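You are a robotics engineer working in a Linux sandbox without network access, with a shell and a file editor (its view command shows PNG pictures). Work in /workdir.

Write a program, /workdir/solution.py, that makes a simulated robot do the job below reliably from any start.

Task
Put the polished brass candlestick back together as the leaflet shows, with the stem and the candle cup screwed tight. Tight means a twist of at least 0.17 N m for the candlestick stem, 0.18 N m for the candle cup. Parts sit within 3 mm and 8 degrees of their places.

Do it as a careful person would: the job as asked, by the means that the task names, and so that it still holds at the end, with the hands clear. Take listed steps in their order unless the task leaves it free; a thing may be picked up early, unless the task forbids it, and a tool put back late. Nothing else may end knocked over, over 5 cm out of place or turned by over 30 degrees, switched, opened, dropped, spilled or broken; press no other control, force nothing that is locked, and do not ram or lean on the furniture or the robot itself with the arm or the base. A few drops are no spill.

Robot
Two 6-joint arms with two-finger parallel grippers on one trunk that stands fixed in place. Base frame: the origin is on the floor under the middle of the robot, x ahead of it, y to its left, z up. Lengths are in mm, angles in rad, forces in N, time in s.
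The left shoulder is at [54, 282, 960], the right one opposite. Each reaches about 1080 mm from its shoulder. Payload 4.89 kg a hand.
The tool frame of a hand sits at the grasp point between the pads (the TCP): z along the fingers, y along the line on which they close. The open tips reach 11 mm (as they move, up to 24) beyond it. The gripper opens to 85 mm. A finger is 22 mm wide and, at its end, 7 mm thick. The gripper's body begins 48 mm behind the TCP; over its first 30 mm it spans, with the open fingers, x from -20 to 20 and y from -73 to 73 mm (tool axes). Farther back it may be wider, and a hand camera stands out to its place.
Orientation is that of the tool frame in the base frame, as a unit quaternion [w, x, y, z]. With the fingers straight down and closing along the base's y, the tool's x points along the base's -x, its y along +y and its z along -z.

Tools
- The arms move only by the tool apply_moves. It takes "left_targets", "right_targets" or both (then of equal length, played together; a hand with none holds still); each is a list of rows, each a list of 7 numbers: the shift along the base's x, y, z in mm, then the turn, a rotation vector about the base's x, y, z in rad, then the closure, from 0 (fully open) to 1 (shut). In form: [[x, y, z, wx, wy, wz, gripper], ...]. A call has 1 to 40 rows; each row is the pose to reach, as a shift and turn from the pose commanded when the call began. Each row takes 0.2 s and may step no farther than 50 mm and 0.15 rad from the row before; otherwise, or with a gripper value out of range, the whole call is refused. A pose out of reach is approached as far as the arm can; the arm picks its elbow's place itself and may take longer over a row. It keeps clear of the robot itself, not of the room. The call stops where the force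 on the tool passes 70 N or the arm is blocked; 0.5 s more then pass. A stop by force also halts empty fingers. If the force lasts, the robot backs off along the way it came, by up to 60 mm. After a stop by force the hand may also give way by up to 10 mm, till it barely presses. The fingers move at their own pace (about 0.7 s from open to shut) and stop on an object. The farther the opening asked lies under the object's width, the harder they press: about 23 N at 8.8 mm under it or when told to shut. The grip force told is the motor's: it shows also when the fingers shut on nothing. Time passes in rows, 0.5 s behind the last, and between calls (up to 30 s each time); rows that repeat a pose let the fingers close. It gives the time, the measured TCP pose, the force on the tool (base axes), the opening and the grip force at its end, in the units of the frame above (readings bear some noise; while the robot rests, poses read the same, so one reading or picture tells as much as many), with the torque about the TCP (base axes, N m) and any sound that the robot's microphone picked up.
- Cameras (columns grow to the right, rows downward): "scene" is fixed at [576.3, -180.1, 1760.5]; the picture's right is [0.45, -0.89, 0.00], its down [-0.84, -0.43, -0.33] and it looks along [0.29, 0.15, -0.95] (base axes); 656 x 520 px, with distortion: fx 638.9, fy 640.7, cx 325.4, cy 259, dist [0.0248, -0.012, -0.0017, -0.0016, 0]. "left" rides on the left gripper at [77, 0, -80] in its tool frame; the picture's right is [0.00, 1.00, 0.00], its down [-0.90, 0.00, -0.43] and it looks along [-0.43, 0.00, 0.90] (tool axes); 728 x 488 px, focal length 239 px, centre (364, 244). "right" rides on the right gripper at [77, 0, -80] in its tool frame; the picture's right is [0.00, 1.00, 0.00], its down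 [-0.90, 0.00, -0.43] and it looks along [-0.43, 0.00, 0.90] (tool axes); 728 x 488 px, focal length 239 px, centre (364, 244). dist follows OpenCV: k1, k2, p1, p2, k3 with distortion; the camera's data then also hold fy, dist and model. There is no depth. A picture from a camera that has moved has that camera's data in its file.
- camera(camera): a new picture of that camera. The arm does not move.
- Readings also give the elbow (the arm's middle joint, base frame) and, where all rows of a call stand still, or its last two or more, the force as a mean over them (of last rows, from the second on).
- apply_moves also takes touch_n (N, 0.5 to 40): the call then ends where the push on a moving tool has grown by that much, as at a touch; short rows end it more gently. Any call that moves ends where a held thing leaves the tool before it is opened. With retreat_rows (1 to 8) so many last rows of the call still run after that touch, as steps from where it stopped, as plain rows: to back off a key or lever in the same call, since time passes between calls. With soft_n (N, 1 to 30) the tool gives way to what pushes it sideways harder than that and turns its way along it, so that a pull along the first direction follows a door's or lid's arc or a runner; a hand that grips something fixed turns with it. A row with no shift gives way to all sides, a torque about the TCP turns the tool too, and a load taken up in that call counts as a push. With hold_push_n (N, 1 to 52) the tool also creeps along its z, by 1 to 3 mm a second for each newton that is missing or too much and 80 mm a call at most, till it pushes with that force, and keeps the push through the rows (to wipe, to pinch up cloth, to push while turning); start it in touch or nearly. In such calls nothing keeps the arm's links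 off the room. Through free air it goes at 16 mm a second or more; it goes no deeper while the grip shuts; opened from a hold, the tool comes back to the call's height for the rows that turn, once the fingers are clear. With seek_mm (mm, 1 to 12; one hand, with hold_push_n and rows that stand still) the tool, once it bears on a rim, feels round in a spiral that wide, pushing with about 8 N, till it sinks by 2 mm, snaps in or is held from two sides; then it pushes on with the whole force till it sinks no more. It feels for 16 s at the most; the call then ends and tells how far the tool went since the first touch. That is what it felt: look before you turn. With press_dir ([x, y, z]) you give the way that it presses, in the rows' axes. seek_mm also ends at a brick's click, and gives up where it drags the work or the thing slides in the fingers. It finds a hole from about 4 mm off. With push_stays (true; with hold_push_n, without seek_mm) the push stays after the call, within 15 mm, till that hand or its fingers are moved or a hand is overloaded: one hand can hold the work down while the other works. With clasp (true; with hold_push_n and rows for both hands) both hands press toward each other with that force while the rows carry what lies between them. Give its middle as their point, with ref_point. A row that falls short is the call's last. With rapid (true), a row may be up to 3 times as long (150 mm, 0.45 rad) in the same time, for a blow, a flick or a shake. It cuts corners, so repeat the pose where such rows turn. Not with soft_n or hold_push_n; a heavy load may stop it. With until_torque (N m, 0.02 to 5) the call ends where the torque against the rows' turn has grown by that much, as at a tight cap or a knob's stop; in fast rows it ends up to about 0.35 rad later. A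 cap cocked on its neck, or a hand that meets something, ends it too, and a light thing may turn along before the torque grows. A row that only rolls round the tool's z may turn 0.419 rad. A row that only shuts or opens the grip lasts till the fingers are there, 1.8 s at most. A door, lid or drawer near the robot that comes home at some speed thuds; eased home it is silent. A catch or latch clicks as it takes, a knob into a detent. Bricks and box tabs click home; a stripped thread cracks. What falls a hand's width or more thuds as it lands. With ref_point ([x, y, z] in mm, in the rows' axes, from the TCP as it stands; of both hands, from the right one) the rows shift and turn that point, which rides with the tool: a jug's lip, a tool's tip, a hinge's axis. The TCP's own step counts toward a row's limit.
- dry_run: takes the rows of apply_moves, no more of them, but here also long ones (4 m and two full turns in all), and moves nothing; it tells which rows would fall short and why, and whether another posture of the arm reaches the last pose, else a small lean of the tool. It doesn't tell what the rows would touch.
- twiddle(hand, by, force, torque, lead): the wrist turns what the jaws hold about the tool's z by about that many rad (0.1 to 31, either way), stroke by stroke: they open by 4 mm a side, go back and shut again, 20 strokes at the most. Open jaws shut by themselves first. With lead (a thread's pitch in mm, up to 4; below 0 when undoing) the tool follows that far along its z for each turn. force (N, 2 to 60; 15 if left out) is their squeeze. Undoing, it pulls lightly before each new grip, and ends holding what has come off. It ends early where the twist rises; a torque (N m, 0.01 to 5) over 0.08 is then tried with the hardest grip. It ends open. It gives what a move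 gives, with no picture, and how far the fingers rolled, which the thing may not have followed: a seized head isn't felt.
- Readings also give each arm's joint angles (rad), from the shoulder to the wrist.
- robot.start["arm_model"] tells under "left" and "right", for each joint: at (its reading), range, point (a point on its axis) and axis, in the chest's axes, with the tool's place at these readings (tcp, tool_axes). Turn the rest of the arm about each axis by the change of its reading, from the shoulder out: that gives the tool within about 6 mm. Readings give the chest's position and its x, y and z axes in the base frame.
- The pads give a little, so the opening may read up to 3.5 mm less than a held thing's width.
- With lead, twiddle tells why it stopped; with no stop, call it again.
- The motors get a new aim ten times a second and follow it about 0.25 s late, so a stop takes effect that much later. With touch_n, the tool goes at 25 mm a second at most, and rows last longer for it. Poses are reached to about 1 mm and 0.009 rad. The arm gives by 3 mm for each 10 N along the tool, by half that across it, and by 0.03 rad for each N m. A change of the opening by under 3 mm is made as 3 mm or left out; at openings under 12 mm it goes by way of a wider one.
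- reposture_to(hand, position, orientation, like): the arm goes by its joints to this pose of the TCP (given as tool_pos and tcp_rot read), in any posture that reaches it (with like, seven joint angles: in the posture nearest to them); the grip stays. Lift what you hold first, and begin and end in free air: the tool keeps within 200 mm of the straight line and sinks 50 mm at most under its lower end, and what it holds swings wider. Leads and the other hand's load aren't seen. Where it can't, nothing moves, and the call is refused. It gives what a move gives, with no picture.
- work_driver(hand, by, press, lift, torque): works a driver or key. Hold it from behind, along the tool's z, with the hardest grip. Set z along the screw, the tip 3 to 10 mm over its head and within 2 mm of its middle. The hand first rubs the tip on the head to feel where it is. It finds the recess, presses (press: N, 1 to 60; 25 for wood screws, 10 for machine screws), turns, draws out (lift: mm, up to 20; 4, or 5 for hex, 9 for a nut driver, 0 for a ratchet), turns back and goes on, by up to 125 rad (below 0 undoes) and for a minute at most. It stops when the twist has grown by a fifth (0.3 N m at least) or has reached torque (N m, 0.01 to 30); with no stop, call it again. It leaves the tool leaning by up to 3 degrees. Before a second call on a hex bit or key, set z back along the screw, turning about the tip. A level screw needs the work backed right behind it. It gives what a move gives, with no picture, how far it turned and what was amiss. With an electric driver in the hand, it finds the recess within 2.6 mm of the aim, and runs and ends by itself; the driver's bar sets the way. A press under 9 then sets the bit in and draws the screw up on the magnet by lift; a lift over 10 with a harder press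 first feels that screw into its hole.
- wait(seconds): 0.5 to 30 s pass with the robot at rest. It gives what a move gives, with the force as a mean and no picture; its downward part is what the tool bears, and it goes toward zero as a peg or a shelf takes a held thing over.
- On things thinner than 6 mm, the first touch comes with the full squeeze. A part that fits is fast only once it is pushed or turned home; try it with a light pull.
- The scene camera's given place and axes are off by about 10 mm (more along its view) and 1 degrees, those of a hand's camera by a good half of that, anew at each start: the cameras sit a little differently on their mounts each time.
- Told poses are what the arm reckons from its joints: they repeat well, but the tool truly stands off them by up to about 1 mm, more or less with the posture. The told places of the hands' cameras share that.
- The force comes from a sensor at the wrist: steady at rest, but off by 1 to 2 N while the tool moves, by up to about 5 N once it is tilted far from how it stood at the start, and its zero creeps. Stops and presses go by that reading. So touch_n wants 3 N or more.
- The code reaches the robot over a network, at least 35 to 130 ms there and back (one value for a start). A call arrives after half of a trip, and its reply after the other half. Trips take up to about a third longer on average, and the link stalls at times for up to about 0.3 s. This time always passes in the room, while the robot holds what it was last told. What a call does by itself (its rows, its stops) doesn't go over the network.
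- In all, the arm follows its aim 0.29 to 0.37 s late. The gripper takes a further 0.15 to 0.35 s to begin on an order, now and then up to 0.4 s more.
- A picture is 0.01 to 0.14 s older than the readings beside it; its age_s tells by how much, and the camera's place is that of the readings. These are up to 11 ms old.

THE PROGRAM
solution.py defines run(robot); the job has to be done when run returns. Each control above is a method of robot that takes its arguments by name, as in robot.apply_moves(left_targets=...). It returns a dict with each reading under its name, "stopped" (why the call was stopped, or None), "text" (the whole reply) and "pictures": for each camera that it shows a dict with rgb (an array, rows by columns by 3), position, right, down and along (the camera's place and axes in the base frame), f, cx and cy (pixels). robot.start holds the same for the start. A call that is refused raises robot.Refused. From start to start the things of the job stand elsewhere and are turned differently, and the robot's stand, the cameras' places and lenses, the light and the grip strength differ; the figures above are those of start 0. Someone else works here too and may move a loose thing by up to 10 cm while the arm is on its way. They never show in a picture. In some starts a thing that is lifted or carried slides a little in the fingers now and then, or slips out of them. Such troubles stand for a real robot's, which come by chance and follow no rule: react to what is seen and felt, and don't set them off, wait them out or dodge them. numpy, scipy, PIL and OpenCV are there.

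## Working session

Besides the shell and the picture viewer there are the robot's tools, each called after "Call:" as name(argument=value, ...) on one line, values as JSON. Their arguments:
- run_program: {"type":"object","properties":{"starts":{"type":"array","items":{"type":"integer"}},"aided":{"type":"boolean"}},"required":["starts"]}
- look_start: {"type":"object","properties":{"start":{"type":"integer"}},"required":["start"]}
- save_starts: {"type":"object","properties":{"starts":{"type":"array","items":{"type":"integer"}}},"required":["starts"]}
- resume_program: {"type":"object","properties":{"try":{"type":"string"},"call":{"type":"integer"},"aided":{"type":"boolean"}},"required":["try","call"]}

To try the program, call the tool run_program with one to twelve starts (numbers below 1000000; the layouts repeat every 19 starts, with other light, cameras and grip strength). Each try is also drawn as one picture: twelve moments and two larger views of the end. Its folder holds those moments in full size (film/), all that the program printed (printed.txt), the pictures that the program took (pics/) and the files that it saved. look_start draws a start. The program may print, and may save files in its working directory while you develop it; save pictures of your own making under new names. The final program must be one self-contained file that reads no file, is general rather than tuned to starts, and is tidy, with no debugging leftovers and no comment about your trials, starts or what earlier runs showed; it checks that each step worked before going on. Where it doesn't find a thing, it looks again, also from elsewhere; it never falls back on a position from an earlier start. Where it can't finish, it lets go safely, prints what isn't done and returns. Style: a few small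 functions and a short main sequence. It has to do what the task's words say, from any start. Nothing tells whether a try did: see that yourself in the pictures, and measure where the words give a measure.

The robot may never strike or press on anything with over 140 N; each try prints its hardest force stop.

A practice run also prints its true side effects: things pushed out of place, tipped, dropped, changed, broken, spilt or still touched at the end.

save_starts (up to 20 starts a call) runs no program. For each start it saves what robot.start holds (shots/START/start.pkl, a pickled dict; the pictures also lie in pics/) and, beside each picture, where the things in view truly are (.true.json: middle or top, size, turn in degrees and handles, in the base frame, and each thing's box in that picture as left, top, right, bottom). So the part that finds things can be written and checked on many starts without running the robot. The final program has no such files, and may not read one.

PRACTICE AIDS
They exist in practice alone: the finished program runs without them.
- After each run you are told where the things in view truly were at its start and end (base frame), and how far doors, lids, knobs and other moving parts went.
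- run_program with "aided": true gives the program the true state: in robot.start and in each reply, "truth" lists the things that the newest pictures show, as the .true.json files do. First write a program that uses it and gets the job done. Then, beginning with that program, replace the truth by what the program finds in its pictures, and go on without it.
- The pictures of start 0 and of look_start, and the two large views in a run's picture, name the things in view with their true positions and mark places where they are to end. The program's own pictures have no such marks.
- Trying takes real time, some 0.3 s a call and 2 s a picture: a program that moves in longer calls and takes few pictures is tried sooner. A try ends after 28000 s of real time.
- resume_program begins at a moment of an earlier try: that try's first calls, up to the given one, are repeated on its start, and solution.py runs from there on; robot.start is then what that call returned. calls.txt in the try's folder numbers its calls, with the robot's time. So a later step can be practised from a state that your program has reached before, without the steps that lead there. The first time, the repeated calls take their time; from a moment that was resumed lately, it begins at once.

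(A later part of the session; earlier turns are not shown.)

Call:
run_program(starts=[53,54,55,56,57,58,59,1007,20514,333339,71234,908077])

```text
start 53: the program ran to its end; ended at 705 s after 255 calls; force stops 0; side effects: none; picture: runs/026_start53/film.png
truly, at the start (base frame, mm): candlestick foot middle [772.0, -119.0, 771.0], turned -84.0 degrees; lotus collar middle [782.0, 41.0, 754.0], turned 23.0 degrees; screen bracket middle [745.0, -477.0, 760.0], turned 126.0 degrees; drip pan middle [713.0, 300.0, 753.0], turned 96.0 degrees; altar candle middle [868.0, 96.0, 790.0], turned -88.0 degrees; butterfly screen middle [834.0, -472.0, 804.0], turned -98.0 degrees; candlestick stem middle [865.0, 206.0, 799.0], turned -88.0 degrees; candle cup middle [784.0, -412.0, 765.0], turned -36.0 degrees; second candlestick board middle [777.0, -465.0, 753.0], turned -98.0 degrees; first candlestick board middle [806.0, 164.0, 750.0], turned -88.0 degrees
truly, at the end (base frame, mm): candlestick foot middle [732.0, -98.0, 771.0], turned -88.0 degrees; lotus collar middle [733.0, -98.0, 786.0], turned 21.0 degrees; screen bracket middle [752.0, -99.0, 879.0], turned -91.0 degrees; drip pan middle [733.0, -99.0, 886.0], turned 136.0 degrees; altar candle middle [732.0, -98.0, 942.0], turned -89.0 degrees; butterfly screen middle [777.0, -99.0, 927.0], turned -92.0 degrees; candlestick stem middle [732.0, -98.0, 843.0], turned -102.0 degrees; candle cup middle [732.0, -98.0, 902.0], turned -17.0 degrees; second candlestick board middle [781.0, -465.0, 753.0], turned -97.0 degrees; first candlestick board middle [806.0, 164.0, 750.0], turned -88.0 degrees
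stem: bears a twist of 0.29 N m
cup: bears a twist of 0.35 N m

start 54: the program ran to its end; ended at 660 s after 238 calls; force stops 0; side effects: none; picture: runs/026_start54/film.png
truly, at the start (base frame, mm): candlestick foot middle [765.0, -186.0, 771.0], turned -6.0 degrees; lotus collar middle [655.0, 94.0, 754.0], turned -29.0 degrees; screen bracket middle [726.0, -413.0, 760.0], turned -23.0 degrees; drip pan middle [762.0, 103.0, 753.0], turned -4.0 degrees; altar candle middle [833.0, 38.0, 790.0], turned -80.0 degrees; butterfly screen middle [780.0, -458.0, 804.0], turned -90.0 degrees; candlestick stem middle [815.0, 146.0, 799.0], turned -80.0 degrees; candle cup middle [728.0, -555.0, 765.0], turned -179.0 degrees; second candlestick board middle [723.0, -458.0, 753.0], turned -90.0 degrees; first candlestick board middle [762.0, 97.0, 750.0], turned -80.0 degrees
truly, at the end (base frame, mm): candlestick foot middle [764.0, -186.0, 771.0], turned -10.0 degrees; lotus collar middle [765.0, -185.0, 786.0], turned -34.0 degrees; screen bracket middle [783.0, -187.0, 879.0], turned -95.0 degrees; drip pan middle [764.0, -185.0, 886.0], turned 1.0 degrees; altar candle middle [764.0, -186.0, 942.0], turned -80.0 degrees; butterfly screen middle [811.0, -190.0, 927.0], turned -95.0 degrees; candlestick stem middle [764.0, -186.0, 843.0], turned -106.0 degrees; candle cup middle [764.0, -186.0, 902.0], turned 158.0 degrees; second candlestick board middle [723.0, -458.0, 753.0], turned -90.0 degrees; first candlestick board middle [762.0, 97.0, 750.0], turned -80.0 degrees
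stem: bears a twist of 0.43 N m
cup: bears a twist of 0.33 N m

start 55: the program ran to its end; ended at 694 s after 255 calls; force stops 0; side effects: none; picture: runs/026_start55/film.png
truly, at the start (base frame, mm): candlestick foot middle [818.0, 35.0, 771.0], turned 34.0 degrees; lotus collar middle [669.0, 289.0, 753.0], turned -141.0 degrees; screen bracket middle [784.0, -251.0, 760.0], turned -155.0 degrees; drip pan middle [775.0, 321.0, 753.0], turned -61.0 degrees; altar candle middle [870.0, 225.0, 790.0], turned -95.0 degrees; butterfly screen middle [841.0, -310.0, 804.0], turned -90.0 degrees; candlestick stem middle [879.0, 334.0, 799.0], turned -95.0 degrees; candle cup middle [727.0, -304.0, 765.0], turned -108.0 degrees; first candlestick board middle [816.0, 299.0, 750.0], turned -95.0 degrees; second candlestick board middle [785.0, -310.0, 753.0], turned -90.0 degrees
truly, at the end (base frame, mm): candlestick foot middle [759.0, 3.0, 771.0], turned 31.0 degrees; lotus collar middle [759.0, 3.0, 786.0], turned -150.0 degrees; screen bracket middle [778.0, 2.0, 879.0], turned -96.0 degrees; drip pan middle [759.0, 3.0, 886.0], turned -69.0 degrees; altar candle middle [759.0, 3.0, 942.0], turned -93.0 degrees; butterfly screen middle [804.0, -1.0, 927.0], turned -96.0 degrees; candlestick stem middle [759.0, 3.0, 843.0], turned -118.0 degrees; candle cup middle [759.0, 3.0, 902.0], turned -131.0 degrees; second candlestick board middle [783.0, -310.0, 753.0], turned -90.0 degrees; first candlestick board middle [816.0, 299.0, 750.0], turned -95.0 degrees
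stem: bears a twist of 0.29 N m
cup: bears a twist of 0.37 N m

start 56: the program ran to its end; ended at 720 s after 250 calls; force stops 0; side effects: none; picture: runs/026_start56/film.png
truly, at the start (base frame, mm): candlestick foot middle [816.0, -75.0, 771.0], turned 82.0 degrees; lotus collar middle [717.0, 188.0, 754.0], turned 32.0 degrees; screen bracket middle [732.0, -277.0, 760.0], turned 155.0 degrees; drip pan middle [768.0, 386.0, 753.0], turned 168.0 degrees; altar candle middle [858.0, 215.0, 790.0], turned -99.0 degrees; butterfly screen middle [840.0, -352.0, 804.0], turned -86.0 degrees; candlestick stem middle [875.0, 324.0, 799.0], turned -99.0 degrees; candle cup middle [803.0, -434.0, 765.0], turned -175.0 degrees; first candlestick board middle [810.0, 294.0, 750.0], turned -99.0 degrees; second candlestick board middle [784.0, -357.0, 753.0], turned -86.0 degrees
truly, at the end (base frame, mm): candlestick foot middle [773.0, -42.0, 771.0], turned 71.0 degrees; lotus collar middle [773.0, -43.0, 786.0], turned 27.0 degrees; screen bracket middle [792.0, -42.0, 879.0], turned -90.0 degrees; drip pan middle [772.0, -42.0, 886.0], turned 163.0 degrees; altar candle middle [772.0, -42.0, 942.0], turned -99.0 degrees; butterfly screen middle [818.0, -43.0, 927.0], turned -91.0 degrees; candlestick stem middle [773.0, -42.0, 843.0], turned -111.0 degrees; candle cup middle [773.0, -42.0, 902.0], turned 162.0 degrees; second candlestick board middle [785.0, -357.0, 753.0], turned -86.0 degrees; first candlestick board middle [810.0, 294.0, 750.0], turned -99.0 degrees
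stem: bears a twist of 0.48 N m
cup: bears a twist of 0.29 N m

start 57: the program ran to its end; ended at 852 s after 317 calls; force stops 0; side effects: none; picture: runs/026_start57/film.png
truly, at the start (base frame, mm): candlestick foot middle [803.0, -89.0, 771.0], turned 121.0 degrees; lotus collar middle [847.0, 82.0, 754.0], turned -129.0 degrees; screen bracket middle [835.0, -313.0, 760.0], turned 86.0 degrees; drip pan middle [731.0, 163.0, 751.0], turned 161.0 degrees; altar candle middle [945.0, 135.0, 790.0], turned -87.0 degrees; butterfly screen middle [898.0, -349.0, 804.0], turned -88.0 degrees; candlestick stem middle [940.0, 245.0, 799.0], turned -87.0 degrees; candle cup middle [815.0, -477.0, 765.0], turned 30.0 degrees; second candlestick board middle [842.0, -351.0, 753.0], turned -88.0 degrees
truly, at the end (base frame, mm): candlestick foot middle [809.0, -29.0, 771.0], turned 115.0 degrees; lotus collar middle [810.0, -30.0, 786.0], turned -146.0 degrees; screen bracket middle [829.0, -31.0, 879.0], turned -96.0 degrees; drip pan middle [809.0, -29.0, 886.0], turned 157.0 degrees; altar candle middle [810.0, -30.0, 942.0], turned -88.0 degrees; butterfly screen middle [855.0, -34.0, 927.0], turned -97.0 degrees; candlestick stem middle [809.0, -29.0, 843.0], turned -108.0 degrees; candle cup middle [809.0, -29.0, 902.0], turned -5.0 degrees; second candlestick board middle [842.0, -351.0, 753.0], turned -88.0 degrees; first candlestick board middle [882.0, 202.0, 750.0], turned -87.0 degrees
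collar: the left hand stopped in row 5 (left hand): the held thing left the tool; the commanded pose is now the measured one
stem: bears a twist of 0.31 N m
cup: bears a twist of 0.33 N m

start 58: the program ran to its end; ended at 668 s after 237 calls; force stops 0; side effects: none; picture: runs/026_start58/film.png
truly, at the start (base frame, mm): candlestick foot middle [747.0, -4.0, 771.0], turned 63.0 degrees; lotus collar middle [719.0, 224.0, 754.0], turned -44.0 degrees; screen bracket middle [710.0, -306.0, 760.0], turned -23.0 degrees; drip pan middle [597.0, 382.0, 753.0], turned 171.0 degrees; altar candle middle [784.0, 240.0, 790.0], turned -94.0 degrees; butterfly screen middle [758.0, -291.0, 804.0], turned -89.0 degrees; candlestick stem middle [791.0, 350.0, 799.0], turned -94.0 degrees; candle cup middle [620.0, -406.0, 765.0], turned 119.0 degrees; second candlestick board middle [701.0, -292.0, 753.0], turned -89.0 degrees; first candlestick board middle [728.0, 314.0, 750.0], turned -94.0 degrees
truly, at the end (base frame, mm): candlestick foot middle [746.0, -3.0, 771.0], turned 59.0 degrees; lotus collar middle [747.0, -4.0, 786.0], turned -65.0 degrees; screen bracket middle [766.0, -5.0, 879.0], turned -97.0 degrees; drip pan middle [746.0, -3.0, 886.0], turned 163.0 degrees; altar candle middle [746.0, -3.0, 942.0], turned -94.0 degrees; butterfly screen middle [792.0, -8.0, 927.0], turned -97.0 degrees; candlestick stem middle [746.0, -3.0, 843.0], turned -121.0 degrees; candle cup middle [746.0, -3.0, 902.0], turned 96.0 degrees; second candlestick board middle [701.0, -292.0, 753.0], turned -89.0 degrees; first candlestick board middle [728.0, 314.0, 750.0], turned -94.0 degrees
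stem: bears a twist of 0.35 N m
cup: bears a twist of 0.30 N m

start 59: the program ran to its end; ended at 735 s after 255 calls; force stops 0; side effects: none; picture: runs/026_start59/film.png
truly, at the start (base frame, mm): candlestick foot middle [857.0, 38.0, 771.0], turned 124.0 degrees; lotus collar middle [775.0, 309.0, 754.0], turned -21.0 degrees; screen bracket middle [777.0, -364.0, 760.0], turned -58.0 degrees; drip pan middle [762.0, 412.0, 753.0], turned 56.0 degrees; altar candle middle [876.0, 280.0, 790.0], turned -81.0 degrees; butterfly screen middle [826.0, -295.0, 804.0], turned -87.0 degrees; candlestick stem middle [859.0, 389.0, 799.0], turned -81.0 degrees; candle cup middle [770.0, -293.0, 765.0], turned 125.0 degrees; first candlestick board middle [806.0, 340.0, 750.0], turned -81.0 degrees; second candlestick board middle [769.0, -298.0, 753.0], turned -87.0 degrees
truly, at the end (base frame, mm): candlestick foot middle [770.0, -16.0, 771.0], turned 127.0 degrees; lotus collar middle [769.0, -17.0, 786.0], turned -30.0 degrees; screen bracket middle [789.0, -15.0, 879.0], turned -87.0 degrees; drip pan middle [769.0, -17.0, 886.0], turned 54.0 degrees; altar candle middle [770.0, -17.0, 942.0], turned -81.0 degrees; butterfly screen middle [815.0, -14.0, 927.0], turned -87.0 degrees; candlestick stem middle [770.0, -16.0, 843.0], turned -99.0 degrees; candle cup middle [770.0, -16.0, 902.0], turned 134.0 degrees; second candlestick board middle [769.0, -298.0, 753.0], turned -87.0 degrees; first candlestick board middle [806.0, 340.0, 750.0], turned -81.0 degrees
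stem: bears a twist of 0.33 N m
cup: bears a twist of 0.44 N m

start 1007: the program ran to its end; ended at 709 s after 251 calls; force stops 0; side effects: none; picture: runs/026_start1007/film.png
truly, at the start (base frame, mm): candlestick foot middle [803.0, -89.0, 771.0], turned 121.0 degrees; lotus collar middle [847.0, 82.0, 754.0], turned -129.0 degrees; screen bracket middle [835.0, -313.0, 760.0], turned 86.0 degrees; drip pan middle [731.0, 163.0, 751.0], turned 161.0 degrees; altar candle middle [945.0, 135.0, 790.0], turned -87.0 degrees; butterfly screen middle [898.0, -349.0, 804.0], turned -88.0 degrees; candlestick stem middle [940.0, 245.0, 799.0], turned -87.0 degrees; candle cup middle [815.0, -477.0, 765.0], turned 30.0 degrees
truly, at the end (base frame, mm): candlestick foot middle [767.0, -55.0, 771.0], turned 106.0 degrees; lotus collar middle [768.0, -55.0, 786.0], turned -144.0 degrees; screen bracket middle [786.0, -57.0, 879.0], turned -96.0 degrees; drip pan middle [767.0, -55.0, 886.0], turned 152.0 degrees; altar candle middle [767.0, -55.0, 942.0], turned -87.0 degrees; butterfly screen middle [812.0, -59.0, 927.0], turned -96.0 degrees; candlestick stem middle [767.0, -55.0, 843.0], turned -119.0 degrees; candle cup middle [767.0, -55.0, 902.0], turned 7.0 degrees; second candlestick board middle [843.0, -351.0, 753.0], turned -88.0 degrees; first candlestick board middle [882.0, 202.0, 750.0], turned -87.0 degrees
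stem: bears a twist of 0.35 N m
cup: bears a twist of 0.36 N m

start 20514: the program ran to its end; ended at 756 s after 280 calls; force stops 0; side effects: none; picture: runs/026_start20514/film.png
truly, at the start (base frame, mm): candlestick foot middle [744.0, -35.0, 771.0], turned 120.0 degrees; lotus collar middle [695.0, 342.0, 754.0], turned -122.0 degrees; screen bracket middle [638.0, -297.0, 760.0], turned -77.0 degrees; drip pan middle [613.0, 348.0, 753.0], turned 105.0 degrees; altar candle middle [778.0, 206.0, 790.0], turned -84.0 degrees; butterfly screen middle [751.0, -335.0, 804.0], turned -90.0 degrees; candlestick stem middle [767.0, 315.0, 799.0], turned -84.0 degrees; candle cup middle [703.0, -357.0, 765.0], turned -84.0 degrees; second candlestick board middle [694.0, -335.0, 753.0], turned -90.0 degrees; first candlestick board middle [711.0, 269.0, 750.0], turned -84.0 degrees
truly, at the end (base frame, mm): candlestick foot middle [744.0, -36.0, 771.0], turned 120.0 degrees; lotus collar middle [744.0, -36.0, 786.0], turned -128.0 degrees; screen bracket middle [763.0, -38.0, 879.0], turned -97.0 degrees; drip pan middle [744.0, -36.0, 886.0], turned 90.0 degrees; altar candle middle [743.0, -36.0, 942.0], turned -85.0 degrees; butterfly screen middle [788.0, -42.0, 927.0], turned -98.0 degrees; candlestick stem middle [744.0, -36.0, 843.0], turned -110.0 degrees; candle cup middle [744.0, -36.0, 902.0], turned -79.0 degrees; second candlestick board middle [693.0, -335.0, 753.0], turned -90.0 degrees; first candlestick board middle [711.0, 269.0, 750.0], turned -84.0 degrees
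stem: bears a twist of 0.33 N m
pan: the left hand stopped in row 4 (left hand): the held thing left the tool; the commanded pose is now the measured one
cup: bears a twist of 0.34 N m

start 333339: the program ran to its end; ended at 769 s after 285 calls; force stops 0; side effects: none; picture: runs/026_start333339/film.png
truly, at the start (base frame, mm): candlestick foot middle [839.0, 88.0, 771.0], turned 141.0 degrees; lotus collar middle [784.0, 504.0, 754.0], turned -140.0 degrees; screen bracket middle [820.0, -341.0, 760.0], turned 110.0 degrees; drip pan middle [655.0, 262.0, 751.0], turned -30.0 degrees; altar candle middle [874.0, 298.0, 790.0], turned -98.0 degrees; butterfly screen middle [850.0, -249.0, 804.0], turned -79.0 degrees; candlestick stem middle [890.0, 406.0, 799.0], turned -98.0 degrees; candle cup middle [731.0, -374.0, 765.0], turned 166.0 degrees; first candlestick board middle [825.0, 376.0, 750.0], turned -98.0 degrees; second candlestick board middle [795.0, -260.0, 753.0], turned -79.0 degrees
truly, at the end (base frame, mm): candlestick foot middle [761.0, 10.0, 771.0], turned 127.0 degrees; lotus collar middle [761.0, 10.0, 786.0], turned -147.0 degrees; screen bracket middle [780.0, 8.0, 879.0], turned -98.0 degrees; drip pan middle [761.0, 10.0, 886.0], turned -60.0 degrees; altar candle middle [761.0, 11.0, 942.0], turned -100.0 degrees; butterfly screen middle [806.0, 4.0, 927.0], turned -98.0 degrees; candlestick stem middle [761.0, 10.0, 843.0], turned -120.0 degrees; candle cup middle [761.0, 10.0, 902.0], turned 142.0 degrees; second candlestick board middle [795.0, -260.0, 753.0], turned -79.0 degrees; first candlestick board middle [825.0, 376.0, 750.0], turned -98.0 degrees
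foot: the fingers did not close on the foot
stem: bears a twist of 0.33 N m
cup: bears a twist of 0.30 N m

start 71234: the program ran to its end; ended at 776 s after 303 calls; force stops 0; side effects: none; picture: runs/026_start71234/film.png
truly, at the start (base frame, mm): candlestick foot middle [839.0, 88.0, 771.0], turned 141.0 degrees; lotus collar middle [784.0, 504.0, 754.0], turned -140.0 degrees; screen bracket middle [820.0, -341.0, 760.0], turned 110.0 degrees; drip pan middle [655.0, 262.0, 751.0], turned -30.0 degrees; altar candle middle [874.0, 298.0, 790.0], turned -98.0 degrees; butterfly screen middle [850.0, -249.0, 804.0], turned -79.0 degrees; candlestick stem middle [890.0, 406.0, 799.0], turned -98.0 degrees; candle cup middle [731.0, -374.0, 765.0], turned 166.0 degrees; second candlestick board middle [795.0, -260.0, 753.0], turned -79.0 degrees; first candlestick board middle [825.0, 376.0, 750.0], turned -98.0 degrees
truly, at the end (base frame, mm): candlestick foot middle [744.0, 26.0, 771.0], turned 133.0 degrees; lotus collar middle [745.0, 26.0, 786.0], turned -142.0 degrees; screen bracket middle [764.0, 24.0, 879.0], turned -97.0 degrees; drip pan middle [745.0, 26.0, 886.0], turned -56.0 degrees; altar candle middle [745.0, 26.0, 942.0], turned -99.0 degrees; butterfly screen middle [791.0, 21.0, 927.0], turned -97.0 degrees; candlestick stem middle [744.0, 26.0, 843.0], turned -128.0 degrees; candle cup middle [744.0, 26.0, 902.0], turned -148.0 degrees; second candlestick board middle [795.0, -260.0, 753.0], turned -79.0 degrees; first candlestick board middle [825.0, 376.0, 750.0], turned -98.0 degrees
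stem: bears a twist of 0.32 N m
cup: the fingers did not close on the cup
cup: bears a twist of 0.32 N m

start 908077: the program ran to its end; ended at 665 s after 237 calls; force stops 0; side effects: none; picture: runs/026_start908077/film.png
truly, at the start (base frame, mm): candlestick foot middle [670.0, -32.0, 771.0], turned 161.0 degrees; lotus collar middle [629.0, 398.0, 754.0], turned 91.0 degrees; screen bracket middle [693.0, -430.0, 760.0], turned -128.0 degrees; drip pan middle [644.0, 138.0, 752.0], turned 85.0 degrees; altar candle middle [765.0, 184.0, 790.0], turned -102.0 degrees; butterfly screen middle [743.0, -344.0, 804.0], turned -85.0 degrees; candlestick stem middle [787.0, 292.0, 799.0], turned -102.0 degrees; candle cup middle [654.0, -328.0, 765.0], turned -105.0 degrees; second candlestick board middle [687.0, -350.0, 753.0], turned -85.0 degrees; first candlestick board middle [721.0, 265.0, 750.0], turned -102.0 degrees
truly, at the end (base frame, mm): candlestick foot middle [670.0, -31.0, 771.0], turned 166.0 degrees; lotus collar middle [671.0, -31.0, 786.0], turned 96.0 degrees; screen bracket middle [689.0, -33.0, 879.0], turned -95.0 degrees; drip pan middle [670.0, -32.0, 886.0], turned 136.0 degrees; altar candle middle [670.0, -32.0, 942.0], turned -102.0 degrees; butterfly screen middle [715.0, -35.0, 927.0], turned -95.0 degrees; candlestick stem middle [670.0, -31.0, 843.0], turned -121.0 degrees; candle cup middle [670.0, -31.0, 902.0], turned -130.0 degrees; second candlestick board middle [687.0, -350.0, 753.0], turned -85.0 degrees; first candlestick board middle [721.0, 265.0, 750.0], turned -102.0 degrees
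stem: bears a twist of 0.29 N m
cup: bears a twist of 0.30 N m
```

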